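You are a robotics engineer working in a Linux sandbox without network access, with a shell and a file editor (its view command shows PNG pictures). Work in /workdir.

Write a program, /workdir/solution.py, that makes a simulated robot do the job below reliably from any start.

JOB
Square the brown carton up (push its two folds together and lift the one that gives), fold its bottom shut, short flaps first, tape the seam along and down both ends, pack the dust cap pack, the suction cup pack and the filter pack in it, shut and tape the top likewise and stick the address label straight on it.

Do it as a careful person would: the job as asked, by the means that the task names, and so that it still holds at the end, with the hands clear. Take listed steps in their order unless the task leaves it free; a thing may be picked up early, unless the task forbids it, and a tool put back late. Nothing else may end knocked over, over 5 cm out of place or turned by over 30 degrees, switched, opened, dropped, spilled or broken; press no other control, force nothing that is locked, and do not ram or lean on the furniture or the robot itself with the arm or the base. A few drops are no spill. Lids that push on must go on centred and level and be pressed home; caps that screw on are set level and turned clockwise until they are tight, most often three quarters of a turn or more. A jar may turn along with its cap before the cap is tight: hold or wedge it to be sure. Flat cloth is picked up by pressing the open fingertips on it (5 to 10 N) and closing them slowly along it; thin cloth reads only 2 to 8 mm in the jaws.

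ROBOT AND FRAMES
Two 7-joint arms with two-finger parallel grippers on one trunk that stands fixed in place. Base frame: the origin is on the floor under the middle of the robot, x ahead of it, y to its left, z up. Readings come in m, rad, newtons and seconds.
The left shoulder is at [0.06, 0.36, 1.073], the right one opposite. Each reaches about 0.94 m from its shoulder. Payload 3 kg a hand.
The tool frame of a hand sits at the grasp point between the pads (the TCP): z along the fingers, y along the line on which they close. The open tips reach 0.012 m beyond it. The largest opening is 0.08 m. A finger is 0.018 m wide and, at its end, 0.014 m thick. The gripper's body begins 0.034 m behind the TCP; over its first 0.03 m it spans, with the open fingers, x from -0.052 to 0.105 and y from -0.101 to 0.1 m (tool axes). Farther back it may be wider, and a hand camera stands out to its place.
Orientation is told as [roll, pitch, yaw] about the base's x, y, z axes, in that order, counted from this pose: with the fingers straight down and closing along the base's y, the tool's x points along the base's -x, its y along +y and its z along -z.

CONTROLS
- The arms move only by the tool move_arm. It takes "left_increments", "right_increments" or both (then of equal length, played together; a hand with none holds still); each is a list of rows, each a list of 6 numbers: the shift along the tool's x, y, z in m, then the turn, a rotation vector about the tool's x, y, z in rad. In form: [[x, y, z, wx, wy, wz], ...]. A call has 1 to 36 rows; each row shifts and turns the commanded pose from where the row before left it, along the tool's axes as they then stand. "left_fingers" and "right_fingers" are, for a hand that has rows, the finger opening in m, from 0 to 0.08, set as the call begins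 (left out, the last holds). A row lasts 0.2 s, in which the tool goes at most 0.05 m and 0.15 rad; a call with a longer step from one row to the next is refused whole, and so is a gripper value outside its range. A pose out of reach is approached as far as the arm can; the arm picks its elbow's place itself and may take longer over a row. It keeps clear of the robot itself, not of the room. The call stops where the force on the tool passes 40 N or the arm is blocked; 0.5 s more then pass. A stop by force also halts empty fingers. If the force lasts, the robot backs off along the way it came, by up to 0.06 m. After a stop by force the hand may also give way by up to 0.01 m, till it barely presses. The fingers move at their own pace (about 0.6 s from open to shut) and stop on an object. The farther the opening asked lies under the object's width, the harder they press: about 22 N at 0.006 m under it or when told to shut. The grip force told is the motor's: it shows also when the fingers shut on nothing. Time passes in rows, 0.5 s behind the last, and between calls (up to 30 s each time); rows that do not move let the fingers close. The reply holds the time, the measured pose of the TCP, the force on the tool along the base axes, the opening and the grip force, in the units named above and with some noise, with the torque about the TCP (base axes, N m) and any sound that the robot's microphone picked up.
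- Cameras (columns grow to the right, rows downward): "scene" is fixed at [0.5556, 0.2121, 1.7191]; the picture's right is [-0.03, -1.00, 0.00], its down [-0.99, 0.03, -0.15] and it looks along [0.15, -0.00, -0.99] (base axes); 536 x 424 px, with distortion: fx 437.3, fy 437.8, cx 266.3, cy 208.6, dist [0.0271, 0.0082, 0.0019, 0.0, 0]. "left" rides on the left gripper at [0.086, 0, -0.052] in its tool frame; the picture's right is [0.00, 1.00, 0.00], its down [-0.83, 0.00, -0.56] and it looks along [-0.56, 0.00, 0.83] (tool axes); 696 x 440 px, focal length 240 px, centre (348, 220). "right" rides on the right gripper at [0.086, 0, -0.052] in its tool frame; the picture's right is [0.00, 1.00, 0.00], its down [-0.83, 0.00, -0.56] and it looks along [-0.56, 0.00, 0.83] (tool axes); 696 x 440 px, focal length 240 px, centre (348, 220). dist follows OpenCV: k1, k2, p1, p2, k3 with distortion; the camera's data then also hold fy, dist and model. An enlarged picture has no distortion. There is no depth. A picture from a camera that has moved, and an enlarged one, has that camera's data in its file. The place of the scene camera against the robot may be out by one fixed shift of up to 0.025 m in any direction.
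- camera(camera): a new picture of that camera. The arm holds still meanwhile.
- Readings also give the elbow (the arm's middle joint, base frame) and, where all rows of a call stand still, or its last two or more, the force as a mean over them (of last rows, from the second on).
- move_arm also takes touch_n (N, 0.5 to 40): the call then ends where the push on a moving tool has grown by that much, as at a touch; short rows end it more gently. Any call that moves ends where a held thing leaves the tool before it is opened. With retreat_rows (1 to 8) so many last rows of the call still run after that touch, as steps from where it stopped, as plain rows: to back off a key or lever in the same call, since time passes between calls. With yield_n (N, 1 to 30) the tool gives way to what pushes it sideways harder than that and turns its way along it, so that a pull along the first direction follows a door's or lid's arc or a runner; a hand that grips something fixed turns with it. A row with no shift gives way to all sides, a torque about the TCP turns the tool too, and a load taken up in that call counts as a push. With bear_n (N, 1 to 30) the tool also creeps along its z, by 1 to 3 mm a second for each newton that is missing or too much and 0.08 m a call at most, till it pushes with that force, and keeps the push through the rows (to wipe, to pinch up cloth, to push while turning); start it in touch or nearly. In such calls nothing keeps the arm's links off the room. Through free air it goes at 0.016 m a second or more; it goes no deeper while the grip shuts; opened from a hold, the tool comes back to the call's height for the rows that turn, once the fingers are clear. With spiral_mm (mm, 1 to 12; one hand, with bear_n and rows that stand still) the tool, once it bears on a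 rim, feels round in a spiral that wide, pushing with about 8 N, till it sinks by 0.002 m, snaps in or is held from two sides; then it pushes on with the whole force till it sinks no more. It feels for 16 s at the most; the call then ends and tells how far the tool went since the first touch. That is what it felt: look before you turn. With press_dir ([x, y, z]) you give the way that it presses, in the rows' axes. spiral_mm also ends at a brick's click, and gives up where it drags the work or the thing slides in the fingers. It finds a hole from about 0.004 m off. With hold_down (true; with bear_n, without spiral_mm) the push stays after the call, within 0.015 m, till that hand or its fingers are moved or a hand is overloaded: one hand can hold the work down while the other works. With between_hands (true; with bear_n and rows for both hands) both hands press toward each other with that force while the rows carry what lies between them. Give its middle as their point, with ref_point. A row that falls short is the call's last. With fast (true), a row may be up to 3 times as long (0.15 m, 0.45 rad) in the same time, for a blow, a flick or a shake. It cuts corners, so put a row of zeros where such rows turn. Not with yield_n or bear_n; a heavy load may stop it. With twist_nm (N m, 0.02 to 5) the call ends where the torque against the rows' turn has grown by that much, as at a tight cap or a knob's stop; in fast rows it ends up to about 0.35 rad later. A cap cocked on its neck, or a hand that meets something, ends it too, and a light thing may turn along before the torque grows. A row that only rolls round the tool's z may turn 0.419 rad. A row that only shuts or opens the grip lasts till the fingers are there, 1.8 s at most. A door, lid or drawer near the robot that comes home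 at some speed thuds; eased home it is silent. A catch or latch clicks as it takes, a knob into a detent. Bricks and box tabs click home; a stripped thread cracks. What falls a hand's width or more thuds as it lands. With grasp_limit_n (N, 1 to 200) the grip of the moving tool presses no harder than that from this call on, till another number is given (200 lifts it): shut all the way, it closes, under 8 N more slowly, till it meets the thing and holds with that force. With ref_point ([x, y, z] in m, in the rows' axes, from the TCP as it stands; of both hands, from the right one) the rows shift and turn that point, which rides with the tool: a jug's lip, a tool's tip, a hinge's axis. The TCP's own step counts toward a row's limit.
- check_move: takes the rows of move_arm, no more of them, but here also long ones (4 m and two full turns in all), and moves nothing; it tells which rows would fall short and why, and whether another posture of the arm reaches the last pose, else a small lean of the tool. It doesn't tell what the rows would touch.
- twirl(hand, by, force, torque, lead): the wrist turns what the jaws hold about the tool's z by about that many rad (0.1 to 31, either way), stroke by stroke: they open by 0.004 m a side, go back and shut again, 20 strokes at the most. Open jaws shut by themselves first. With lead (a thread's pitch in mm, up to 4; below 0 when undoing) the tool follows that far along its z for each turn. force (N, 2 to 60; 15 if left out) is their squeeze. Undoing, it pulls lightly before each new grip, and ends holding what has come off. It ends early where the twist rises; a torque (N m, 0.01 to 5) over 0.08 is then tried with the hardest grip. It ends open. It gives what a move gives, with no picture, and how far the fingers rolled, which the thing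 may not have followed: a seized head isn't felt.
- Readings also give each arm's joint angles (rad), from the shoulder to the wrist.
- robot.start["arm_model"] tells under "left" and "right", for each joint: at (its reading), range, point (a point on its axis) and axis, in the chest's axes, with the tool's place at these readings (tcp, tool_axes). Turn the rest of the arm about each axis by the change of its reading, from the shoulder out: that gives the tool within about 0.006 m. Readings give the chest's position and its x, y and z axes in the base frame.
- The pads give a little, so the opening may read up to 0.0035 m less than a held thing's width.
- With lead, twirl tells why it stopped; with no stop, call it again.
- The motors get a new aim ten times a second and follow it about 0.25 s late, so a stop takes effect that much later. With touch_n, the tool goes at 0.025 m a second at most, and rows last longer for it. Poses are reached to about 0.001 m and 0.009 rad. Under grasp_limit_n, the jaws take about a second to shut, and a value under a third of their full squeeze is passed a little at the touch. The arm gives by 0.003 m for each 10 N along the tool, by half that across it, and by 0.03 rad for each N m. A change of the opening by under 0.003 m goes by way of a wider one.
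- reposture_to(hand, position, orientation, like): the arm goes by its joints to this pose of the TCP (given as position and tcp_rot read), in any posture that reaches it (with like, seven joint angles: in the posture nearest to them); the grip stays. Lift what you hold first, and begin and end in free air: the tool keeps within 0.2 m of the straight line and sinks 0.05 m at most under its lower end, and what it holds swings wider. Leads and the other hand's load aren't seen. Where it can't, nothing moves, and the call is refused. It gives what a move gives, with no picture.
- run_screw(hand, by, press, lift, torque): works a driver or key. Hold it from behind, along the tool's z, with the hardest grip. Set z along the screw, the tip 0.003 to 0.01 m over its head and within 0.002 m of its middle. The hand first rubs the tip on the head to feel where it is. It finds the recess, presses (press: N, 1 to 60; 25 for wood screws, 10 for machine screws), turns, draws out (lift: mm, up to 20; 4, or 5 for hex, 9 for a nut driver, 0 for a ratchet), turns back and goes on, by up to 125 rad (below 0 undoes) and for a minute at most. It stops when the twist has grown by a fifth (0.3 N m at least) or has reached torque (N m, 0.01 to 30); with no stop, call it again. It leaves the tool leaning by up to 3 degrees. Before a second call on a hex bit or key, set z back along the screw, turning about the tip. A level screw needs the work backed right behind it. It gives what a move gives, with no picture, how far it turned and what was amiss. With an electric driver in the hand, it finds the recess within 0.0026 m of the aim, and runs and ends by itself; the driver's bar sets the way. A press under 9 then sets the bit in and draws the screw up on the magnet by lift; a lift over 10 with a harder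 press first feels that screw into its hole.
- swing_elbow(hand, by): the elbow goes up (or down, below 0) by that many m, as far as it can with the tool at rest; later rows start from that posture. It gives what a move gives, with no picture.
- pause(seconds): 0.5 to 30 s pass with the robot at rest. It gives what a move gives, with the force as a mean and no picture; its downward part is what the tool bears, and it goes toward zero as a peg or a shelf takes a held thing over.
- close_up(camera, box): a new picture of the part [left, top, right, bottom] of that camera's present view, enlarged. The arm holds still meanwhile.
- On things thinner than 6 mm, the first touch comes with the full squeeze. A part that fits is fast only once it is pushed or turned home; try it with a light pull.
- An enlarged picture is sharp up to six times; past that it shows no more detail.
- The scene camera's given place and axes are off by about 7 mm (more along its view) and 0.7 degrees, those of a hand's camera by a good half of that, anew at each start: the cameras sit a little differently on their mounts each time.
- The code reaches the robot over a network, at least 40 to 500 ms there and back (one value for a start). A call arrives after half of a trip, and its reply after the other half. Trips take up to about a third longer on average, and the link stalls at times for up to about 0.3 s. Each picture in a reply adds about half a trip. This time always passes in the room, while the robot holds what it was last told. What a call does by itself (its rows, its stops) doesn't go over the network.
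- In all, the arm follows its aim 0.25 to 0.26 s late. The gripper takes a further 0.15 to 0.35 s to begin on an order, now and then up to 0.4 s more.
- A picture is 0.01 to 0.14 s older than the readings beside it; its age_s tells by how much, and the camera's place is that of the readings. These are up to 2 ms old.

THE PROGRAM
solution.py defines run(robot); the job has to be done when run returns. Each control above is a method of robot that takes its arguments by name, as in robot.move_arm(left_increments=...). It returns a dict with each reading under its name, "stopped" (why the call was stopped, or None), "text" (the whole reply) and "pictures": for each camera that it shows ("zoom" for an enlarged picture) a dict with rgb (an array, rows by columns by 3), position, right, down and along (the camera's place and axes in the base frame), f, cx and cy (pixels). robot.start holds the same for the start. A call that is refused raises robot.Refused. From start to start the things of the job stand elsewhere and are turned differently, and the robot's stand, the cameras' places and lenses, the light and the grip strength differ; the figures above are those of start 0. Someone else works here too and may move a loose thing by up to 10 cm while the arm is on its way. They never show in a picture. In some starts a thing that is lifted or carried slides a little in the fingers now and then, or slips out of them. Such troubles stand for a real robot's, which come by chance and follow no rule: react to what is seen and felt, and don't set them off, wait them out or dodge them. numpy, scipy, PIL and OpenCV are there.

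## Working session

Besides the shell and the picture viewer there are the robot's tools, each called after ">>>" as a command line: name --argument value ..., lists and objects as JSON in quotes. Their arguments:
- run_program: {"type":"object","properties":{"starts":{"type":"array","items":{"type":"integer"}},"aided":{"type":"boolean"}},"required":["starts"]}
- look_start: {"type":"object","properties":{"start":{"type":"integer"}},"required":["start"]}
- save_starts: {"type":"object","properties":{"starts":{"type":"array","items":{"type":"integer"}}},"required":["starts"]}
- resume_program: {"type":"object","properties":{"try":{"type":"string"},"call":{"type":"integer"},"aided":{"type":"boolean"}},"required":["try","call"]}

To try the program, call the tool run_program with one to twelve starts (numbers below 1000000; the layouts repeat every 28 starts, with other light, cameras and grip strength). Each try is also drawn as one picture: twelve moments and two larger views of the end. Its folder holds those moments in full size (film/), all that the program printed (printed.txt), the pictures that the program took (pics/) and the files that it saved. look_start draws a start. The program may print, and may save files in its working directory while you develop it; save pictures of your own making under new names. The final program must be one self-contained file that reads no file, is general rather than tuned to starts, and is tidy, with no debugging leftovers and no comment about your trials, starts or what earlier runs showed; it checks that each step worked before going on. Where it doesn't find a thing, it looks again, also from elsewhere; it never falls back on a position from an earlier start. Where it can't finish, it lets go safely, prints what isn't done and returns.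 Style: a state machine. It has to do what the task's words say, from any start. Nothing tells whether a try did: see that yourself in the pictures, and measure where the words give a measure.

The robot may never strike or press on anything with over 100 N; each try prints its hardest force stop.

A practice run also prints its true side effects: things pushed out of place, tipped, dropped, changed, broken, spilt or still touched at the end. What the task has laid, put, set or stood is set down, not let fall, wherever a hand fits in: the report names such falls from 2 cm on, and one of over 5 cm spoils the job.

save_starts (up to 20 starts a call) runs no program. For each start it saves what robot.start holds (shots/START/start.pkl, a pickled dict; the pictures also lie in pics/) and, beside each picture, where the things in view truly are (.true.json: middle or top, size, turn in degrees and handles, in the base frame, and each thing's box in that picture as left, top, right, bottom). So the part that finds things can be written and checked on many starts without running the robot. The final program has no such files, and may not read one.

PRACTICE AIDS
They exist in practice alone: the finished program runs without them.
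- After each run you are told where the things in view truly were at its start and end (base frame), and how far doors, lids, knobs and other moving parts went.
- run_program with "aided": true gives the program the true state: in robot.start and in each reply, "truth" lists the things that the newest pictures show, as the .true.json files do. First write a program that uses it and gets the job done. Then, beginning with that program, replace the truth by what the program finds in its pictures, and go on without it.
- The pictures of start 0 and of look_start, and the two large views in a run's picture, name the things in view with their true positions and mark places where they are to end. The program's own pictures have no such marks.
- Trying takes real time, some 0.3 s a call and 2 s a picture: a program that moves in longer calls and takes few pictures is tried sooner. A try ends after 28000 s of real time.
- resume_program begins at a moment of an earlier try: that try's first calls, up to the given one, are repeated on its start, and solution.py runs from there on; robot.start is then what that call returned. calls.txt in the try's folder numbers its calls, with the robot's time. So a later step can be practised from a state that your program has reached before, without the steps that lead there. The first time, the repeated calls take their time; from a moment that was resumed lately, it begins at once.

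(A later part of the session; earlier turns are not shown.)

```bash
cd /workdir; cat src/b1_things.py; cat src/c1_tools.py
```

```text
# ---------------------------------------------------------------- the things

LONG, SHORT, FLAP, CARD = 0.2235, 0.153, 0.075, 0.004
SHORT_CREASE, LONG_CREASE = 0.0445, 0.0485
FLAT = (0.37, 0.246, 0.011)
PACKS = {'dust cap pack': (0.085, 0.052, 0.04), 'suction cup pack': (0.08, 0.05, 0.036), 'filter pack': (0.09, 0.048, 0.032)}
GUN = (0.307, 0.125, 0.058)
LABEL, FEEDER = (0.114, 0.076, 0.075), (0.118, 0.12, 0.075)

# How the squared carton can stand: the size of its hull, and the middle of its walls (along from the hull's, above the table).
Stance = namedtuple('Stance', 'size offset height top')
TUBE = Stance((0.247, 0.157, 0.2275), 0.0, 0.1135, 'wall')
UPENDED = Stance((0.2275, 0.157, 0.247), 0.0, 0.1235, 'open')
UPENDED_SHUT = Stance((0.2275, 0.157, 0.174), 0.0, 0.1235, 'shut')
UPENDED_AJAR = Stance((0.2275, 0.157, 0.174), 0.0, 0.1235, 'ajar')
ON_END = Stance((0.174, 0.157, 0.2275), 0.0365, 0.1135, 'wall')
UPRIGHT = Stance((0.2275, 0.157, 0.174), 0.0, 0.0505, 'open')
UPRIGHT_WIDE = Stance((0.2275, 0.157, 0.174), 0.0, 0.0505, 'left flap out')
UPRIGHT_SHUT = Stance((0.2275, 0.157, 0.101), 0.0, 0.0505, 'shut')
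UPRIGHT_AJAR = Stance((0.2275, 0.157, 0.101), 0.0, 0.0505, 'ajar')


class Carton(Block):
    """The squared carton; its middle is that of its walls, and its long walls run along its yaw.

    Its skew is how many degrees its corners are off square."""

    def __init__(self, middle, yaw, stance, skew=0.0):
        super().__init__(middle, yaw, stance.size)
        self.stance, self.skew = stance, skew
        self.hull = Block(self.at(-stance.offset), yaw, stance.size)
        self.middle = level(middle, TABLE + stance.height)

    def as_in(self, stance):
        return Carton(self.middle, self.yaw, stance)


# How the tape gun can lie: rolled about its length, pitched nose up, and the height of its middle.
Lie = namedtuple('Lie', 'roll pitch height')
LIES = ON_PLATE, ON_EDGE, UPTURNED = Lie(0, 0, 0.029), Lie(-90, 21.5, 0.049), Lie(180, 1.5, 0.03)


def lying(points, lie):
    """Points of the gun, told as it lies on its side plate, when it lies like this."""
    return (np.array(points) - ON_PLATE.height * Z) @ (rot(Y, -lie.pitch) @ rot(X, lie.roll)).T + lie.height * Z


class Gun(Block):

    def __init__(self, middle, yaw, lie=ON_PLATE):
        super().__init__(middle, yaw, GUN)
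        self.lie = lie

    def handle(self, along, up=0.0):
        return level(self.middle, TABLE + 0.004 + up) + self.axes @ lying((along, -0.019, ON_PLATE.height), self.lie)


Table = namedtuple('Table', 'near right left')
TABLE_LENGTH = 1.2


class Hold:
    """How far a held thing has slid and turned from where it was meant to lie in the tool frame."""

    def __init__(self, slide=(0.0, 0.0, 0.0), turn=0.0):
        self.slide, self.angle, self.turn = vec(*slide), turn, rot(Y, turn)

    def point(self, local):
        return self.slide + self.turn @ local

    def placed(self, point, local, R):
        return placed(point, self.point(local), R @ self.turn.T)


def corners(block):
    return block.middle + np.array([(a, b, c) for a in (-1, 1) for b in (-1, 1) for c in (-1, 1)]) * block.size / 2 @ block.axes.T


# ---------------------------------------------------------------- handling the tape gun and the label

TAIL, LABEL_SIDE = 0.046, -0.028
BESIDE = (0.27, 0.22)  # Where the upright gun waits: along and across from the carton's middle.
TIPPED_ASIDE = 0.08
GUN_IN_HAND = np.array([GUN_HOLD.point(vec(x, y, z)) for x in (-0.19, 0.117) for y in (-0.044, 0.082) for z in (-0.025, 0.033)])


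def drawn_near(gun):
    """The gun, shifted as far as it takes for the left hand to reach its grasp."""
    return Gun(gun.middle + within_reach('left', *gun_grasp(gun))[0] - gun_grasp(gun)[0], gun.yaw)


def rolling(pose, gun):
    """The hand's way when it rolls the gun over the lower edge on its right."""
    across, angle = {ON_PLATE: (0.062, 35), ON_EDGE: (0.029, 40), UPTURNED: (0.066, 68)}[gun.lie]
    (p, R), pivot = pose, level(gun.at(0, -across), TABLE)
    return [(pivot + turn @ (p - pivot), turn @ R) for turn in (rot(gun.along, a) for a in sweep(0, angle, 5))]


def low_over(place, R):
    """The left hand with these axes, holding the gun just above the place: from there it cannot fall far."""
    gun = GUN_IN_HAND @ R.T
    lowest = np.vstack([gun, hand_points((0 * Z, R), HANDLE_WIDTH)])[:, 2].min()
    return within_reach('left', level(place.at(-0.025) - gun.mean(axis=0), TABLE + 0.04 - lowest), R)


class Sticking(Handling):

    def find_gun(self, guess, lies=()):
        """The gun, lying like the guess or in whichever of these ways fits best."""
        def look(gun):
            above = within_reach('left', *gun_grasp(gun, 0.2 if lies else 0.15))
            self.travel({'left': (level(above[0], 1.0), above[1])}, fingers=0.08)
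            self.take_posture('left', above, POSTURE['left'])
            return [self.view('left')]

        return self.track('tape gun', guess, look, lambda views, near, spans: gun_in(views, near, spans, lies), 0.36, ['left'])

    def search_gun(self):
        """Looks for a gun that has fallen, and so may lie any way round, on edge or upturned."""
        middle = Gun((self.table.near + 0.19, self.table.left - 0.42), 0)
        found = self.search('tape gun', lambda views: gun_in(views, middle, (0.2, 0.3, 180), LIES), 0.48, ['left'])
        return self.find_gun(found, LIES)

    def holds_gun(self):
        return 0.012 < self.gap('left') < 0.036

    def gun_hold(self):
        """How the gun lies in the left hand now."""
        hold = handle_in(self.view('left'), self.pose('left'))
        require(hold and self.holds_gun(), 'the tape gun is not in the hand')
        return hold

    def grip_gun(self, pose, opening=0.042):
        self.go('left', within_reach('left', pose[0] + 0.045 * Z, pose[1]), fingers=opening)
        require(not self.go('left', pose, step=0.005, touch_n=8), 'something is in the way of the fingers')
        self.grip('left', 0.0, 8)
        require(self.holds_gun(), 'the fingers have missed the handle')

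    def slide_gun(self, gun, goal):
        """Slides the gun over the table by its handle and turns it as far as one stroke does.

        If it does not lie on its plate, it is tipped to its right at the goal."""
        turn = np.clip(wrap(goal.yaw - gun.yaw), -90, 90)
        way = [Gun(gun.middle + share * (goal.middle - gun.middle), gun.yaw + share * turn, gun.lie) for share in np.linspace(0, 1, 7)]
        first, last = wrap(gun.yaw, -25 - turn / 2, 180), way[-1]
        grasps = max(([(place.handle(along), down(first + place.yaw - gun.yaw)) for place in way]
                      for along in ((-0.125,) if gun.lie is ON_EDGE else (-0.065, -0.107, -0.135))),
                     key=lambda poses: min(0.01, *(reach_left('left', pose) for pose in poses)))
        self.go('left', within_reach('left', level(grasps[0][0], TABLE + 0.18), grasps[0][1]), slack=0.03)
        self.grip_gun(grasps[0], 0.06)
        self.go('left', *[within_reach('left', *pose) for pose in grasps[1:-1]], grasps[-1], step=0.01, turn=0.05, slack=0.02)
        if gun.lie is not ON_PLATE and abs(turn) < 90:
            self.go('left', *rolling(self.pose('left'), last), step=0.01, slack=0.02)
            last = Gun(last.at(0, -TIPPED_ASIDE), last.yaw)
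        self.grip('left', 0.06, 4)
        p, R = self.pose('left')
        self.go('left', within_reach('left', p - 0.07 * R[:, 2], R), step=0.015, slack=0.03)
        return self.find_gun(last, LIES)

    def raise_gun(self, gun, carton):
        """Brings the gun upright beside the carton. It is never lifted level: so its weight would twist it in the fingers."""
        p, R = gun_grasp(gun)
        rolled = rolling((p, R), gun)
        self.go('left', *rolled, (rolled[-1][0] + 0.03 * Z, None), step=0.01)
        beside = GUN_HOLD.placed(carton.at(*BESIDE, 0.11), ROLLER, rot(carton.across, -10) @ axes(-carton.across, Z))
        turns = [rot(heading(gun.yaw + axis), 38) @ R for axis in (0, -50, -100, -140)]
        self.go('left', *[low_over(gun, turn) for turn in turns + turning('left', turns[-1], beside[1])], beside, turn=0.1, slack=0.03)
        self.raise_elbow('left')

    def put_gun_down(self, place):
        """Lays the gun down as near to the place as the arm reaches; returns where that is."""
        place, (p, R) = drawn_near(place), self.pose('left')
        way = [low_over(place, turn) for turn in [R] + turning('left', R, gun_grasp(place)[1])]
        self.go('left', (level(way[0][0], p[2]), R), *way, turn=0.1, slack=0.03)
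        require(self.holds_gun(), 'the tape gun is not in the hand')
        hold = handle_in(self.view('left'), self.pose('left')) or GUN_HOLD
        self.go('left', within_reach('left', *gun_grasp(place, 0.025, hold)), slack=0.015)
        self.shift('left', -0.04 * Z, step=0.002, touch_n=6)
        self.grip('left', 0.042, 4)
        self.go('left', within_reach('left', *gun_grasp(place, 0.15, hold)), step=0.02, slack=0.03)
        return place

    def lay_tape(self, carton, hold):
        """Runs the gun up the near wall, along the seam and down the far wall, and cuts the tape there.

        `hold` tells how the gun lies in the left hand. The right hand starts on the seam. The push and the
        gun's lean are kept such that the gun is levered as little as can be in the fingers."""
        ahead, top, roller = carton.along, LONG_CREASE + CARD / 2, hold.point(ROLLER)
        on_walls = np.clip(0.21 * self.reply['left_grip_force'], 4.8, 6)

        def gun(along, up, lean, across=0.0):
            return hold.placed(carton.at(along, across, top + up), ROLLER, rot(carton.across, lean) @ axes(-carton.across, Z))

        def where():
            offset = self.point('left', roller) - carton.at(up=top)
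            return offset @ ahead, offset[2]

        def roll(along, up, lean, normal, rows=0, most=7.5, **options):
            """Rolls on while pressing on a face; `normal` is 0 for the top and -90 or 90 for the walls."""
            toward = -Z * cos(normal) - ahead * sin(normal)
            push = min(most, np.interp(normal, [-90, -45, 0, 45, 90], [on_walls, 6, 7.5, 5.5, on_walls - 0.8]))
            if np.linalg.norm(self.force('left')) < 2:  # A wrist that feels next to nothing counts the push from here on.
                push = max(1, push + (self.force('left') - weight) @ toward)
            self.go('left', gun(along, up, lean), step=0.004, turn=0.04, hold=rows, press=toward, bear_n=float(push), slack=0.015, **options)

        def round_edge(first, leans, done):
            """Rolls round an edge in short steps, each along the face on which the roller is felt to bear; returns the last lean."""
            normal, farthest, lean = first, first, leans[0]
            for _ in range(24):
                (along, up), lag = where(), np.interp(farthest - first, [15, 45, 80], leans) - lean
                lag = min(lag, 0.8 * self.joint_room('left', 7)[1] - 3)
                stride, lean = 0.0035 * (lag < 14), lean + min(lag, 14)
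                roll(along + stride * cos(normal), up - stride * sin(normal), lean, normal, 3)
                felt = (self.force('left') - weight) @ np.column_stack([ahead, Z])
                normal = math.degrees(math.atan2(*felt)) + 10 if np.linalg.norm(felt) > 2 else normal + 25
                normal = float(np.clip(normal, first, first + 90))
                farthest = max(farthest, normal)
                if normal > first + 80 and done(*where()):
                    break
            return lean

        def move_right_hand_aside():
            self.shift('right', 0.025 * Z, step=0.005)
            self.shift('right', -0.065 * carton.across, step=0.02)
            self.shift('right', -0.021 * Z, step=0.004)
            self.shift('right', 0 * Z, hold=8, bear_n=14, press=-Z, hold_down=True)

        def cut():
            self.heard = ''
            for lean in (62, 48, 42, 37, 32, 27):
                roll(where()[0], -TAIL, lean, 90, 3, most=4)
                if 'snap' in self.heard:
                    return

        def leave():
            along, up = where()
            along += np.sign(along) * 0.025
            self.go('left', (self.point('left', 0 * Z) + np.sign(along) * 0.025 * ahead, None), step=0.005, slack=0.05)
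            self.go('left', gun(along, 0.06, np.clip(200 * along, -25, 30)), gun(BESIDE[0], 0.08, 0, BESIDE[1]), step=0.025, slack=0.03)

        self.go('left', gun(0, 0.05, -10, 0.18), gun(-0.15, 0.04, -25), gun(-0.145, -TAIL, -42), turn=0.1, hold=5)
        weight = self.force('left')
        try:
            self.go('left', gun(-0.13, -TAIL, -42), step=0.003)
            roll(-0.128, -TAIL, -42, -90, 14)
            near = where()[0]
            require(abs(near + 0.126) < 0.02, 'the roller does not meet the near wall')
            roll(near, -0.005, -42, -90)
            round_edge(-90, (-42, -35, -10), lambda along, up: along > near + 0.018)
            roll(max(near + 0.03, where()[0]), where()[1], -8, 0, 4, hold_down=True)
            move_right_hand_aside()
            for along, lean in ((-0.03, 8), (0.04, 22), (0.075, 38), (near + 0.228, 50)):
                roll(along, where()[1], lean, 0)
            lean = round_edge(0, (50, 76, 76), lambda along, up: up < -0.008)
            roll(where()[0], -TAIL, lean, 90)
            cut()
        finally:
            leave()
        self.shift('right', 0.02 * Z, step=0.005)
        self.shift('right', 0.12 * Z - 0.1 * carton.across - 0.1 * X)

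    def find_label(self, guess):
        def look(label):
            pose = label_grasp(label, 0.04, 0.06)
            self.travel({'right': pose}, fingers=0.056)
            if self.joint_room('right', 6)[0] < 7:
                self.go('right', high('right', *pose), slack=0.1)
                self.take_posture('right', high('right', *pose), WRIST_TURNED_OVER)
                self.go('right', within_reach('right', *pose), slack=0.03)
            return [self.view('right')]

        return self.track('label', guess, look, label_in, 0.3, ['right'])

    def take_label(self, label):
        """Pinches the end that stands out from the feeder and peels the label off."""
        self.go('right', label_grasp(label, 0.04), fingers=0.056, slack=0.003)
        self.go('right', label_grasp(label), step=0.008, slack=0.003)
        self.grip('right', 0.0, 7)
        self.go('right', *[label_grasp(label, *place) for place in ((0.03, 0.005), (0.06, 0.035), (0.09, 0.085))], step=0.005)

    def label_hold(self, carton):
        """How the label lies in the right hand, seen from above by the left one; None if it is not there."""
        self.travel({'right': (carton.at(-0.074, LABEL_SIDE, 0.172), axes(carton.along * cos(30) - Z * sin(30), -carton.across))})
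        self.travel({'left': (carton.at(0.07, LABEL_SIDE, 0.25), down(carton.yaw - 180))}, fingers=0.08)
        hold, contrast = hold_in(self.view('left'), self.pose('right'), HELD_LABEL_EDGES, (0.016, 0.016, 24))
        self.shift('left', 0.1 * carton.across)
        return hold if contrast > 0.22 else None

    def lay_label(self, carton, hold):
        """Sets the label's free end on the carton, lowers the rest, and lets go while the left hand holds that end down."""
        top = LONG_CREASE + CARD / 2

        def lowered(angle, pitch, up=0.0):
            point = carton.at(0.057 - 0.072 * cos(angle), LABEL_SIDE, top + 0.002 + 0.072 * sin(angle) + up)
            return hold.placed(point, vec(0, 0, 0.043), axes(carton.along * cos(pitch) - Z * sin(pitch), -carton.across))

        def finger(up, along=0.034, across=0.0):
            R = side_axes('left', rot(Z, -70) @ carton.across, -Z, 59)
            return placed(carton.at(along, LABEL_SIDE + across, top + up), LOWER_EDGE, R)

        self.travel({'left': finger(0.06, 0.08, 0.06)}, fingers=0.002)
        self.go('right', lowered(42, 30, 0.03))
        self.go('right', *[lowered(*at) for at in ((42, 30), (35, 33), (25, 40), (12, 47))], step=0.005)
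        self.go('left', finger(0.025, 0.05), finger(0.005), step=0.015)
        self.shift('left', 0 * Z, hold=8, bear_n=10, press=-Z, hold_down=True)
        self.grip('right', 0.012, 3)
        self.shift('right', -0.03 * self.pose('right')[1][:, 2], step=0.003)
        self.shift('right', 0.05 * Z - 0.1 * carton.along - 0.1 * carton.across)
        self.shift('left', 0.03 * Z, step=0.006)

    def press_label(self, label):
        """Presses the label on with both fingertips, from its far end to its near one."""
        for along in (0.038, 0.0, -0.038):
            p, R = placed(level(label.at(along), TABLE + label.size[2]), TIP, down(label.yaw - 180))
            self.go('left', (level(self.pose('left')[0], p[2] + 0.035), None), (p + 0.035 * Z, R), (p + 0.005 * Z, R), step=0.015, fingers=0.022)
            self.shift('left', 0 * Z, hold=8, bear_n=10, press=-Z)
        self.shift('left', 0.03 * Z, step=0.006)
```

```bash
cd /workdir; cat src/a0_core.py
```

```text
import copy
import math
import re
from collections import Counter, namedtuple
from contextlib import suppress
from itertools import zip_longest

import cv2
import numpy as np
from scipy.stats import theilslopes
from scipy.spatial.transform import Rotation

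X, Y, Z = np.eye(3)
HANDS = ('left', 'right')
SIDE = {'left': 1, 'right': -1}
SHOULDER = {'left': np.array([0.06, 0.36, 1.073]), 'right': np.array([0.06, -0.36, 1.073])}
FINGERS_DOWN = np.diag([-1.0, 1.0, -1.0])
TABLE, ABOVE_ALL = 0.74, 1.06
REST = {'left': (0.56, 0.58, 1.1), 'right': (0.58, -0.53, 1.1)}
AT_EASE = {'left': (-0.42, 0.0, 0.0, 2.02, 0.0, 1.14, -0.76), 'right': (-0.32, 0.0, 0.0, 2.02, 0.0, 1.14, -0.66)}


# ---------------------------------------------------------------- geometry

def vec(*values):
    return np.array(values, float)


def unit(v):
    return np.asarray(v, float) / np.linalg.norm(v)


def sin(degrees):
    return math.sin(math.radians(degrees))


def cos(degrees):
    return math.cos(math.radians(degrees))


def rot(axis, degrees):
    return cv2.Rodrigues(unit(axis) * math.radians(degrees))[0]


def heading(degrees):
    return vec(cos(degrees), sin(degrees), 0)


def bearing(v):
    return math.degrees(math.atan2(v[1], v[0]))


def wrap(angle, middle=0.0, period=360.0):
    return (angle - middle + period / 2) % period - period / 2 + middle


def level(p, z):
    return vec(p[0], p[1], z)


def down(yaw=0.0):
    return rot(Z, yaw) @ FINGERS_DOWN


def axes(z, x):
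    """The tool's axes with its z along z and its x as near to x as can be."""
    z = unit(z)
    x = unit(x - z * np.dot(x, z))
    return np.column_stack([x, np.cross(z, x), z])


def placed(point, local, R):
    """The tool pose with axes R that brings the tool's point `local` to `point`."""
    return point - R @ local, R


def tilt_and_yaw(hand, R):
    """Splits a tool orientation into a tilt and a yaw within the range of that hand's wrist."""
    axis = vec(R[1, 2], -R[0, 2], 0)
    size = np.linalg.norm(axis)
    tilt = axis / size * math.atan2(size, -R[2, 2]) if size > 1e-9 else np.zeros(3)
    upright = cv2.Rodrigues(-tilt)[0] @ R
    return np.r_[tilt, math.radians(wrap(bearing(-upright[:, 0]), -50 if hand == 'left' else 70))]


def from_tilt_and_yaw(w):
    return cv2.Rodrigues(w[:3])[0] @ down(math.degrees(w[3]))


def turning(hand, first, last):
    """The tool's axes at some moments of a turn from the first to the last."""
    return [from_tilt_and_yaw(w) for w in np.linspace(tilt_and_yaw(hand, first), tilt_and_yaw(hand, last), 6)[1:]]


RIM = np.array([(a, b, 0) for a in range(-2, 3) for b in range(-2, 3) if 2 in (abs(a), abs(b))]) / 4


class Block:
    """A box that stands on the table; its size is length (along its yaw), width and height."""

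    def __init__(self, middle, yaw, size):
        self.middle, self.yaw, self.size = level(middle, TABLE + size[2] / 2), yaw, np.array(size, float)
        self.axes = rot(Z, yaw)
        self.along, self.across = self.axes.T[:2]

    def at(self, along=0.0, across=0.0, up=0.0):
        return self.middle + along * self.along + across * self.across + up * Z

    def outline(self):
        """Points round its foot."""
        return level(self.middle, TABLE) + (RIM * self.size) @ self.axes.T

    def distance(self, points):
        """From the nearest of the points to the box; below zero inside."""
        beyond = ((points - self.middle) @ self.axes)
        beyond[:, :2] = abs(beyond[:, :2])
        beyond -= self.size / 2
        return float((np.linalg.norm(np.maximum(beyond, 0), axis=1) + np.minimum(beyond.max(axis=1), 0)).min())

    def gap_to(self, other):
        return min(self.distance(other.outline()), other.distance(self.outline()))


# ---------------------------------------------------------------- the arms

BODY = np.array([(side * x, y, z) for side in (-1, 1) for x, z in ((0.021, -0.034), (0.031, -0.075), (0.03, -0.108))
                 for y in np.linspace(-0.102, 0.102, 13)]
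                + [(x, y, z) for y in (-0.018, 0, 0.018)
                   for x, z in ((-0.054, -0.045), (-0.054, -0.085), (0.076, -0.062), (0.095, -0.049), (0.11, -0.069))]
                + [(0.046 * cos(a), 0.046 * sin(a), z) for a in range(0, 360, 30) for z in (-0.11, -0.16)])


def hand_points(pose, opening):
    """Points on the outside of a hand at this pose."""
    fingers = [(x, side * (opening / 2 + y), z) for x in (-0.009, 0.009) for side in (-1, 1)
               for y, z in ((0, 0.012), (0.0145, 0.012), (0.016, -0.01), (0.026, -0.022))]
    return pose[0] + np.vstack([BODY, fingers]) @ pose[1].T


def reach_left(hand, pose):
    """How much farther the arm could stretch at this pose; below zero also where the wrist cannot turn so far."""
    p, R = pose
    wrist = p - 0.2104 * R[:, 2] - SHOULDER[hand]
    depth = wrist @ R[:, 2]
    stretch = math.hypot(np.linalg.norm(wrist - depth * R[:, 2]) - 0.088, depth)
    yaw = math.degrees(tilt_and_yaw(hand, R)[3]) - bearing(wrist)
    return 0.715 - stretch if abs(yaw + 45 * SIDE[hand]) < 145 else -1.0


def within_reach(hand, p, R):
    """The pose, drawn toward the shoulder as far as the arm's length asks."""
    while -1 < reach_left(hand, (p, R)) < 0.012:
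        p = p + 0.005 * unit(level(SHOULDER[hand] - p, 0))
    return p, R


def high(hand, p, R):
    return within_reach(hand, level(p, max(p[2], ABOVE_ALL)), R)


def at_rest(hand):
    return vec(*REST[hand]), down(-20 * SIDE[hand])


class Trouble(Exception):
    """A step did not go as planned."""


class OutOfReach(Trouble):
    """An arm could not follow its way."""


def require(condition, complaint):
    if not condition:
        raise Trouble(complaint)


class Arms:
    """Moves the hands through poses (position, axes) given in the base frame."""

    def __init__(self, robot):
        self.robot = robot
        self.reply = robot.start
        self.heard = ''

    def call(self, name, **arguments):
        try:
            reply = getattr(self.robot, name)(**arguments)
        except self.robot.Refused as refusal:
            raise Trouble(f'{name} was refused: {refusal}')
        if 'left_position' in reply:
            self.reply = reply
        self.heard += ' '.join(re.findall(r'heard: (.*)', reply['text']))
        return reply

    def pose(self, hand):
        turn = Rotation.from_euler('xyz', self.reply[hand + '_tcp_rot']).as_matrix()
        return vec(*self.reply[hand + '_position']), turn @ FINGERS_DOWN

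    def point(self, hand, local):
        p, R = self.pose(hand)
        return p + R @ local

    def force(self, hand):
        return vec(*self.reply.get(hand + '_mean force', self.reply[hand + '_wrist_force']))

    def gap(self, hand):
        return self.reply[hand + '_finger_gap']

    def joint_room(self, hand, joint):
        """By how many degrees that joint (1 is at the shoulder) can still turn down and up."""
        low, high = self.robot.start['arm_model'][hand]['range'][joint - 1]
        angle = self.reply[hand + '_joint angles'][joint - 1]
        return math.degrees(angle - low), math.degrees(high - angle)

    def _stages(self, ways):
        """The poses of all hands, stage by stage; None in a pose keeps that part of the pose before."""
        stages = [{hand: self.pose(hand) for hand in ways}]
        for poses in zip_longest(*ways.values(), fillvalue=(None, None)):
            stages.append({hand: [old if new is None else new for old, new in zip(stages[-1][hand], pose)]
                           for hand, pose in zip(ways, poses)})
        return stages[1:]

    def _rows(self, stages, step, turn):
        """Rows of equal number for all hands, and for each row the stage that it leads to."""
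        now = {hand: self.pose(hand) for hand in stages[0]}
        rows, leads_to = {hand: [] for hand in now}, []
        for i, stage in enumerate(stages):
            legs, count = {}, 1
            for hand, (p1, R1) in stage.items():
                p0, R0 = now[hand]
                w0, w1 = tilt_and_yaw(hand, R0), tilt_and_yaw(hand, R1)
                if np.trace(R0.T @ R1) > 1:
                    w1[3] = wrap(w1[3], w0[3], 2 * math.pi)
                swing = np.linalg.norm(w1[:3] - w0[:3])
                angle = math.hypot(swing, abs(w1[3] - w0[3]) + swing * min(1, np.linalg.norm(w0[:3] + w1[:3]) / 4))
                count = max(count, math.ceil(np.linalg.norm(p1 - p0) / step - 0.05), math.ceil(angle / turn - 0.05))
                legs[hand] = p0, p1, w0, w1
            leads_to += [i] * count
            for hand, (p0, p1, w0, w1) in legs.items():
                for k in range(1, count + 1):
                    p, R = p0 + (p1 - p0) * k / count, from_tilt_and_yaw(w0 + (w1 - w0) * k / count)
                    before, turned = now[hand]
                    rows[hand].append([*(turned.T @ (p - before)), *Rotation.from_matrix(turned.T @ R).as_rotvec()])
                    now[hand] = p, R
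        return rows, leads_to

    def _play(self, rows, fingers, press, options):
        """Plays the rows until they end or are stopped; returns the index of the row that fell short, if one did."""
        first = next(iter(rows))
        for i in range(0, len(rows[first]), 36):
            arguments = {hand + '_increments': r[i:i + 36] for hand, r in rows.items()}
            if fingers is not None and i == 0:
                arguments.update({hand + '_fingers': fingers[hand] if isinstance(fingers, dict) else fingers for hand in rows})
            if press is not None:
                arguments['press_dir'] = (self.pose(first)[1].T @ unit(press)).tolist()
            reply = self.call('move_arm', **arguments, **options)
            short = re.search(r'out of reach.*?row (\d+)', reply['text'])
            if reply['stopped']:
                break
            if short:
                return i + int(short[1]) - 1
        return None

    def off(self, hand, pose):
        """How far the hand is from the pose; a turn counts by the arc of a point 0.15 m from its axis."""
        p, R = self.pose(hand)
        return max(np.linalg.norm(p - pose[0]), 0.15 * Rotation.from_matrix(R.T @ pose[1]).magnitude())

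    def move(self, ways, fingers=None, step=0.04, turn=0.13, hold=0, press=None, slack=0.006, **options):
        """Plays the ways {hand: [pose, ...]} together; tells whether a touch ended them.

        `press` is the direction of bear_n in the base frame; `slack` is how far short of a pose the arm may stay."""
        stages = self._stages(ways)
        for attempt in range(5):
            rows, leads_to = self._rows(stages, step, turn)
            short = self._play({hand: np.array(r + [[0.0] * 6] * hold).tolist() for hand, r in rows.items()}, fingers, press, options)
            stopped = self.reply['stopped']
            require(not stopped or 'touch_n' in options and 'as was asked' in stopped, stopped)
            if short is None:
                return bool(stopped)
            stages = stages[leads_to[min(short, len(leads_to) - 1)]:]
            while all(self.off(hand, pose) < slack for hand, pose in stages[0].items()):
                if len(stages) == 1:
                    return False
                stages = stages[1:]
            for hand in HANDS if attempt == 2 else ():
                self.raise_elbow(hand)
        raise OutOfReach('a pose was out of reach')

    def go(self, hand, *way, **options):
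        return self.move({hand: list(way)}, **options)

    def shift(self, hand, by, **options):
        return self.go(hand, (self.pose(hand)[0] + by, None), **options)

    def shift_both(self, by, **options):
        return self.move({hand: [(self.pose(hand)[0] + by(hand), None)] for hand in HANDS}, **options)

    def grip(self, hand, opening, rows=5, **options):
        self.go(hand, (None, None), fingers=opening, hold=rows - 1, **options)

    def travel(self, goals, **options):
        """Brings the hands {hand: pose} to their poses by way of a height that clears everything on the table.

        An arm that does not get there, or arrives wound up, is set at ease and comes again by its joints."""
        goals = {hand: within_reach(hand, *goal) for hand, goal in goals.items()}

        def come(hands):
            self.move({hand: [high(hand, *self.pose(hand)), high(hand, *goals[hand]), goals[hand]] for hand in hands}, slack=0.03, **options)

        with suppress(OutOfReach):
            come(goals)
        awkward = [hand for hand in goals if self.wound_up(hand) or self.off(hand, goals[hand]) > 0.03]
        for hand in awkward:
            self.ease(hand)
        for hand in awkward:
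            self.reposture(hand, high(hand, *goals[hand]), AT_EASE[hand])
            come([hand])

    def withdraw(self, *hands):
        self.travel({hand: at_rest(hand) for hand in hands})

    def wound_up(self, hand):
        """Whether the upper arm has turned far about its own axis, as it does when rows lead the elbow past the upright."""
        return min(self.joint_room(hand, 3)) < 90

    def ease(self, hand):
        """Takes the hand up and to its place of rest, and sets all joints far from their limits there."""
        self.go(hand, high(hand, *self.pose(hand)), at_rest(hand), slack=1)
        if not self.reposture(hand, at_rest(hand), AT_EASE[hand]):
            self.raise_elbow(hand)
            self.reposture(hand, at_rest(hand), AT_EASE[hand])

    def raise_elbow(self, hand):
        """Swings the elbow up as far as it goes."""
        for _ in range(2):
            with suppress(Trouble):
                self.call('swing_elbow', hand=hand, by=0.3)

    def reposture(self, hand, pose, like):
        """Goes to the pose by the joints, in the posture nearest to `like`; tells whether there was such a way."""
        turn = Rotation.from_matrix(pose[1] @ FINGERS_DOWN).as_euler('xyz')
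        try:
            reply = self.call('reposture_to', hand=hand, position=pose[0].tolist(), orientation=turn.tolist(), like=list(like))
        except Trouble:
            return False
        require(not reply['stopped'], reply['stopped'])
        return True

    def take_posture(self, hand, pose, like):
        """Changes to that posture at a pose in free air, by way of the place of rest if need be."""
        if not self.reposture(hand, pose, like):
            self.ease(hand)
            self.reposture(hand, high(hand, *pose), like)
            self.go(hand, high(hand, *pose), pose, slack=0.03)
```

```bash
cd /workdir; cat src/b2_edges.py src/b3_find.py
```

```text
# ---------------------------------------------------------------- fitting edges to pictures

# Colours are told on a log scale: lightness, red over green, green over blue.
COLOUR_AXES = np.array([[1 / 3, 1 / 3, 1 / 3], [1.5, -1.5, 0], [0, 1.5, -1.5]], np.float32)
ANY, LIGHTER, DARKER, REDDER, YELLOWER = np.zeros(3), X, -X, Y, Z
WHITER = LIGHTER / 4 - YELLOWER / 2
CAMERA = vec(0.086, 0, -0.052)
CAMERA_AXES = np.column_stack([Y, vec(-0.827, 0, -0.5625), vec(-0.5625, 0, 0.827)])
PICTURE = vec(696, 440)
TABLE_TOP = TABLE * Z, np.eye(3)


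def sample(image, pixels):
    """The image's values at these places; zero beyond its border."""
    places = pixels.reshape(-1, 1, 2).astype(np.float32)
    values = [cv2.remap(image, places[i:i + 32000], None, cv2.INTER_LINEAR) for i in range(0, len(places), 32000)]
    return np.concatenate(values).reshape(pixels.shape[:-1] + image.shape[2:])


class View:
    """A hand camera's picture."""

    def __init__(self, rgb, position, axes, focal, centre):
        self.rgb, self.position, self.axes, self.focal, self.centre = rgb, position, axes, focal, centre
        self.colour = np.log(rgb.astype(np.float32) + 12) @ COLOUR_AXES.T
        self.open = np.ones(rgb.shape[:2], np.float32)
        self._slopes = {}

    def pixels(self, points):
        local = (points - self.position) @ self.axes
        return self.focal * local[..., :2] / np.maximum(local[..., 2:], 1e-3) + self.centre

    def hide(self, points):
        """Leaves out of account what lies behind the hull of these points."""
        points = points[(points - self.position) @ self.axes[:, 2] > 0.02]
        if len(points) > 2:
            cv2.fillConvexPoly(self.open, cv2.convexHull(self.pixels(points).astype(np.int32)), 0)
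            self._slopes = {}

    def near(self, mask, pixels):
        """The same view, of which only the surroundings of the mask count."""
        view = copy.copy(self)
        view.open, view._slopes = self.open * (cv2.distanceTransform(np.uint8(~mask), cv2.DIST_L2, 3) <= pixels), {}
        return view

    def slopes(self, blur):
        """The change of colour along the rows and down the columns, scaled so that a step shows by its height."""
        blur = 2 ** (round(2 * math.log2(max(blur, 1))) / 2)
        if blur not in self._slopes:
            smooth = cv2.GaussianBlur(self.colour, (0, 0), blur)
            self._slopes[blur] = [np.gradient(smooth, axis=axis) * self.open[..., None] * (2.5 * blur) for axis in (1, 0)]
        return self._slopes[blur]

    def contrast(self, edges, blur):
        """How clearly each edge shows when the picture is blurred by that many metres, from -1 to 1."""
        start, end, tint, face, other_face = np.moveaxis(edges, -2, 0)
        first, last, sight = self.pixels(start), self.pixels(end), self.position - start
        pixels = first[..., None, :] + (last - first)[..., None, :] * (np.arange(0.5, 6)[:, None] / 6)
        run = (last - first) / (np.linalg.norm(last - first, axis=-1, keepdims=True) + 1)
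        depth = max(0.05, -np.mean(sight @ self.axes[:, 2]))
        right, below = (sample(slope, pixels).mean(axis=-2) for slope in self.slopes(blur * self.focal / depth))
        step = right * run[..., 1:] - below * run[..., :1]
        step = np.where(tint.any(axis=-1), (step * tint).sum(axis=-1), np.linalg.norm(step, axis=-1))
        return step / (abs(step) + 0.25) * (np.maximum((face * sight).sum(axis=-1), (other_face * sight).sum(axis=-1)) > 0)


def edge(start, end, tint=ANY, faces=(Z, Z), piece=1.0):
    """A straight edge between two faces, cut into pieces. Its left side has this tint compared with its right."""
    marks = np.linspace(start, end, math.ceil(np.linalg.norm(np.subtract(end, start)) / piece) + 1)
    return np.array([(a, b, tint, *faces) for a, b in zip(marks, marks[1:])], float)


def ring(points, tint, **options):
    """The edges of a flat patch whose corners are given anticlockwise."""
    return np.vstack([edge(a, b, tint, **options) for a, b in zip(points, np.roll(points, -1, axis=0))])


def rectangle(along, across, height):
    return [(along[i], across[j], height) for i, j in ((0, 0), (1, 0), (1, 1), (0, 1))]


def box_edges(size, piece=1.0):
    half, edges = vec(*size) / 2, []
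    for run, first, second in ((X, Y, Z), (Y, Z, X), (Z, X, Y)):
        for faces in ((a * first, b * second) for a in (-1, 1) for b in (-1, 1)):
            middle = (faces[0] + faces[1] + Z) * half
            edges.append(edge(middle - run * half, middle + run * half, ANY, faces, piece))
    return np.vstack(edges)


def posed(edges, places, frame=TABLE_TOP):
    """The edges in the base frame for each place (x, y, yaw) in the plane of the frame."""
    turns = frame[1] @ Rotation.from_euler('z', places[:, 2:3], degrees=True).as_matrix()
    moved = (edges.reshape(-1, 5 * edges.shape[-3], 3) @ turns.transpose(0, 2, 1)).reshape(len(places), -1, 5, 3)
    moved[:, :, :2] += (frame[0] + places[:, :2] @ frame[1].T[:2])[:, None, None]
    moved[:, :, 2] = edges[..., 2, :]
    return moved


def grid(middle, spans, steps):
    ranges = [m + step * np.arange(-round(span / step), round(span / step) + 1) for m, span, step in zip(middle, spans, steps)]
    return np.stack(np.meshgrid(*ranges), axis=-1).reshape(-1, len(ranges))


def rate(views, edges_at, places, blur):
    """The mean contrast of the edges at each of the places."""
    batches = map(edges_at, np.array_split(places, len(places) // 1000 + 1))
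    return np.concatenate([np.mean([view.contrast(edges, blur).mean(axis=1) for view in views], axis=0) for edges in batches])


def candidates(views, edges_at, middle, spans, steps, count=12):
    """The best places of a grid that lie apart from each other."""
    places, best = grid(middle, spans, steps), []
    scores = rate(views, edges_at, places, 0.55 * steps[0])
    for _ in range(count):
        best.append(places[scores.argmax()])
        scores[(abs(places - best[-1]) < 1.5 * vec(*steps)).all(axis=1)] = -1
    return np.array(best)


def refine(views, edges_at, places, steps, least_blur=0.0):
    """Climbs from these places in ever finer steps; returns the best place and its mean contrast."""
    steps = vec(*steps)
    while steps[0] > 0.0003:
        steps = steps / 1.6
        for _ in range(2):
            tried = places[:, None] + grid(0 * steps, steps, steps)
            blur = max(least_blur, 0.8 * steps[0])
            scores = rate(views, edges_at, tried.reshape(-1, len(steps)), blur).reshape(len(places), -1)
            places, scores = tried[np.arange(len(places)), scores.argmax(axis=1)], scores.max(axis=1)
        places = places[np.argsort(-scores)[:max(3, len(places) // 2)]]
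    return places[0], scores.max()


def locate(views, edges, middle, spans, steps, least_blur=0.0, frame=TABLE_TOP):
    """The place (x, y, yaw) within the spans at which the edges fit best, and their mean contrast there."""
    def edges_at(places):
        return posed(edges, places, frame)

    return refine(views, edges_at, candidates(views, edges_at, middle, spans, steps), steps, least_blur)


# ---------------------------------------------------------------- finding things in pictures

def groove(start, end, width):
    aside = np.cross(Z, unit(np.subtract(end, start))) * width / 2
    return np.vstack([edge(start - aside, end - aside, DARKER, piece=0.12), edge(start + aside, end + aside, LIGHTER, piece=0.12)])


def disc(x, y, height, radius, tint):
    """Short tangents all round a disc."""
    return np.vstack([edge(*[vec(x, y, height) + radius * heading(angle + aside) for aside in (-12, 12)], tint)
                      for angle in range(0, 360, 45)])


def band(first, last, width):
    """The corners of a strip on top of the gun that stands on edge, between two points (along, across) of its outline."""
    return lying([(*point, ON_PLATE.height + side * width / 2) for point, side in ((first, -1), (last, -1), (last, 1), (first, 1))], ON_EDGE)


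PAD_LINES = (((0.009, 0.0404, 0.0095), (0.009, 0.0496, 0.0095), (0.009, 0.0496, -0.0054)),
             ((0.009, 0.0489, -0.0054), (-0.009, 0.0489, -0.0054), (-0.009, 0.0404, -0.0054), (-0.009, 0.0404, 0.0006)))
PAD_EDGES = np.vstack([edge(vec(*a) * (1, side, 1), vec(*b) * (1, side, 1), side * LIGHTER, (-Z, -Z))
                       for side in (-1, 1) for line in PAD_LINES for a, b in zip(line, line[1:])])
SLIT_EDGES = np.vstack([groove(vec(-0.0355, side * 0.047, 0.009), vec(-0.0355, side * 0.122, 0.009), 0.0055) for side in (-1, 1)])
FLAT_EDGES = np.vstack([SLIT_EDGES, SLIT_EDGES, ring(rectangle((-0.184, 0.184), (-0.123, 0.123), 0.009), ANY, piece=0.13)]
                       + [groove(vec(a, side * crease, 0.009), vec(b, side * crease, 0.009), 0.006) for side in (-1, 1)
                          for a, b, crease in ((-0.18, -0.04, SHORT_CREASE), (-0.03, 0.18, LONG_CREASE))])
PLATE = ((-0.043, -0.021, 0.057), (0.066, -0.023, 0.061), (0.146, 0.05, 0.063), (-0.043, 0.034, 0.057))
GUN_EDGES = {ON_PLATE: np.vstack([ring(rectangle((-0.1525, -0.0215), (-0.0295, -0.0085), 0.037), REDDER, piece=0.045),
                                  disc(0.0345, 0.009, 0.057, 0.037, (REDDER - YELLOWER) / 2)]),
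             ON_EDGE: np.vstack([ring(band((-0.1525, -0.026), (-0.0215, -0.026), 0.029), REDDER, piece=0.045),
                                 ring(band((0.025, -0.041), (0.072, -0.025), 0.05), YELLOWER)[::2],
                                 ring(band((0.105, -0.005), (0.145, -0.05), 0.05), YELLOWER)[::2]]),
             UPTURNED: np.vstack([ring(rectangle((-0.1535, -0.045), (0.008, 0.029), 0.033), REDDER, piece=0.045),
                                  ring(PLATE, -YELLOWER, piece=0.07)])}
HELD_LABEL_EDGES = ring([(0.038, 0, 0.106), (-0.038, 0, 0.106), (-0.038, 0, -0.008), (0.038, 0, -0.008)], LIGHTER / 2,
                        piece=0.04, faces=(Y, -Y))
HANDLE_WIDTH, HANDLE_RIM, HANDLE_END = 0.022, -0.0068, vec(-0.0147, 0, -0.0118)
BESIDE_TAPE = np.linspace(0.036, 0.055, 9)
TABLE_EDGES = np.vstack([edge(0.9 * Y, 0 * Y, YELLOWER, piece=0.1), edge(0 * X, 0.4 * X, YELLOWER, piece=0.1)])


def mount_error(view, pose):
    """How the camera sits off its stated place, told by the open fingers' pads: shift in the tool frame, and roll."""
    def edges_at(errors):
        turns = Rotation.from_rotvec(-np.radians(errors[:, 3:]) * CAMERA_AXES[:, 2]).as_matrix()
        edges = np.repeat(PAD_EDGES[None], len(errors), axis=0)
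        ends = (PAD_EDGES[:, :2] - CAMERA - errors[:, None, None, :3]) @ turns.transpose(0, 2, 1)[:, None] + CAMERA
        edges[:, :, :2], edges[:, :, 3:] = pose[0] + ends @ pose[1].T, -pose[1][:, 2]
        return edges

    steps = (0.0015, 0.0015, 0.0015, 1)
    error, contrast = refine([view], edges_at, candidates([view], edges_at, np.zeros(4), (0.014, 0.011, 0.015, 0), steps, 6), steps)
    return error if contrast > 0.45 else None


def flat_in(views, guess, spans):
    steps = (0.006, 0.006, 3)
    places = candidates(views, lambda places: posed(SLIT_EDGES, places), (*guess.middle[:2], guess.yaw), spans, steps, 40)
    place, contrast = refine(views, lambda places: posed(FLAT_EDGES, places), places, steps, 0.0012 * len(views))
    return Block(place, place[2], FLAT), contrast


def gun_in(views, guess, spans, lies=()):
    fits = [(*locate(views, GUN_EDGES[lie], (*guess.middle[:2], guess.yaw), spans, (0.01, 0.01, 6)), lie) for lie in lies or [guess.lie]]
    place, contrast, lie = max(fits, key=lambda fit: fit[1])
    return Gun(place, place[2], lie), contrast


def label_in(views, guess, spans, tint=LIGHTER / 4):
    """The label, lying level at the height of the guess; the tint sets it off from what it lies on."""
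    edges = ring(rectangle((-0.0575, 0.0575), (-0.0385, 0.0385), guess.size[2]), tint)
    place, contrast = locate(views, edges, (*guess.middle[:2], guess.yaw), spans, (0.009, 0.009, 8))
    return Block(place, place[2], guess.size), contrast


def carton_edges(stance):
    edges = box_edges(stance.size - (vec(0.004, 0.001, 0) if stance.top == 'wall' else vec(0.007, 0.001, 0)), 0.12)
    edges[:, :2] -= stance.offset * X
    crease = stance.height + LONG_CREASE
    if stance.top == 'shut':
        edges = np.vstack([edges] + 2 * [groove(vec(-0.105, 0, stance.size[2]), vec(0.105, 0, stance.size[2]), 0.003)])
    if stance.top == 'ajar':
        for side in (-1, 1):
            hinge, tip = vec(0, side * SHORT / 2, crease), vec(0, side * (SHORT / 2 - FLAP * sin(45)), crease + FLAP * cos(45))
            rim = [hinge - 0.11 * X, tip - 0.11 * X, tip + 0.11 * X, hinge + 0.11 * X]
            edges = np.vstack([edges] + [edge(a, b, piece=0.12) for a, b in zip(rim, rim[1:])])
    if stance.top == 'left flap out':
        edges = np.vstack([edges[edges[:, :2, 1].min(axis=1) < 0.07],
                           edge(vec(-0.105, SHORT / 2, crease), vec(0.105, SHORT / 2, crease), piece=0.12)])
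    return edges


def carton_in(views, guess, spans):
    edges, height = carton_edges(guess.stance), guess.stance.height

    def edges_at(places):
        slant = np.outer(Z, Y) if guess.stance.top == 'wall' else np.outer(Y, X)
        skewed = np.repeat(edges[None], len(places), axis=0)
        skewed[:, :, :2] += (edges[:, :2] - height * Z) @ slant * np.radians(places[:, 3, None, None, None])
        return posed(skewed, places)

    places = candidates(views, edges_at, (*guess.middle[:2], guess.yaw, 0), (*spans, 0), (0.01, 0.01, 5, 1), 8)
    place, contrast = refine(views, edges_at, places, (0.01, 0.01, 5, 3), 0.0018)
    return Carton(place, place[2], guess.stance, place[3]), contrast


def likeness(name, colour):
    """How far each colour, told against the table's, is that of this pack: 0 to 1."""
    red, yellow = colour[..., 1], colour[..., 2]
    margin = {'dust cap pack': np.minimum(red - 1.5 * yellow - 0.35, red + 0.1),
              'suction cup pack': np.minimum(red - 0.15, yellow - 0.1),
              'filter pack': -red - yellow - 0.85}[name]
    return np.clip(margin / 0.3, 0, 1)


def pack_in(views, name, area, shapes):
    """The pack, lying in one of these shapes, where its colour is densest in the area (low x, y, high x, y)."""
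    points = np.stack(np.meshgrid(*[np.arange(area[i], area[i + 2], 0.005) for i in (0, 1)], [TABLE + 0.025]), axis=-1)[:, :, 0]
    votes = np.mean([sample(likeness(name, view.colour) * view.open, view.pixels(points)) for view in views], axis=0)
    votes = cv2.GaussianBlur(votes, (0, 0), 4, borderType=cv2.BORDER_CONSTANT)
    x, y, _ = points.reshape(-1, 3)[votes.argmax()]
    views = [view.near(likeness(name, view.colour) > 0.5, 0.02 * view.focal / np.linalg.norm(view.position - (x, y, TABLE)))
             for view in views]
    fits = [(*locate(views, box_edges(shape), (x, y, 0), (0.04, 0.04, 90), (0.004, 0.004, 6), 0.0005 * len(views)), shape) for shape in shapes]
    place, contrast, shape = max(fits, key=lambda fit: fit[1])
    return Block(place, place[2], shape), contrast, votes.max()


def hold_in(view, pose, edges, spans):
    """How a held thing lies between the fingers, from its edges as they lie in the tool frame when it has not moved."""
    edges = edges.copy()
    edges[:, [0, 1, 3, 4]] = edges[:, [0, 1, 3, 4]][..., [2, 0, 1]]
    (z, x, angle), contrast = locate([view], edges, (0, 0, 0), spans, (0.002, 0.002, 2), frame=(pose[0], pose[1][:, [2, 0, 1]]))
    return Hold((x, 0, z), angle), contrast


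def tape_shows(views, point, across):
    """Whether the tape covers this point of a face: it is yellower than the card on both sides of it, or it gleams."""
    def colour(view, offsets):
        return np.median(sample(view.colour, view.pixels(point + np.outer(offsets, across))), axis=0)

    steps = [colour(view, np.linspace(-0.014, 0.014, 15)) - (colour(view, -BESIDE_TAPE) + colour(view, BESIDE_TAPE)) / 2 for view in views]
    return any(step[2] > 0.15 or step[0] > 0.25 for step in steps)


def handle_in(view, pose):
    """How the tape gun lies in the fingers: the nearer its red handle is to the camera, the wider it looks.

    A gun that has swung far comes to rest with its handle against the camera."""
    _, patches = cv2.connectedComponents(np.uint8(likeness('dust cap pack', view.colour) > 0.5))
    middle = patches[100:300, 330:366]
    if np.mean(middle > 0) < 0.5:
        return None
    handle = patches == np.bincount(middle[middle > 0]).argmax()
    if handle[:280].sum(axis=1).max() > 280:
        return Hold(turn=20)
    change = np.linalg.norm(np.gradient(cv2.blur(view.rgb.astype(np.float32), (1, 7)), axis=1), axis=2) ** 2

    def border(row, column):
        columns = np.arange(column - 4, column + 5).clip(0, change.shape[1] - 1)
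        return np.average(columns, weights=change[row, columns] + 1e-6)

    def ray(column, row):
        return pose[1].T @ view.axes @ vec(*(vec(column, row) - view.centre) / view.focal, 1)

    camera, points = pose[1].T @ (view.position - pose[0]), []
    for row in np.flatnonzero(handle[:280].any(axis=1))[5::5]:
        left, right = (border(row, column) for column in np.flatnonzero(handle[row])[[0, -1]])
        points.append(camera + ray((left + right) / 2, row) * view.focal * HANDLE_WIDTH / max(right - left, 1))
    x, _, z = np.transpose(points)
    slope = theilslopes(z, x)[0]
    height = np.median(z - slope * x) - HANDLE_RIM
    column = round((left + right) / 2)
    blue = np.log(view.rgb[300:412, column - 10:column + 11, 2].mean(axis=1) + 12)
    end = ray(column, 302 + (blue[:-4] - blue[4:]).argmax())
    end = camera + end * (height + HANDLE_END[2] + slope * camera[0] - camera[2]) / (end[2] - slope * end[0])
    angle = -math.degrees(math.atan(slope))
    return Hold((end - rot(Y, angle) @ HANDLE_END) * (1, 0, 1), angle)
```

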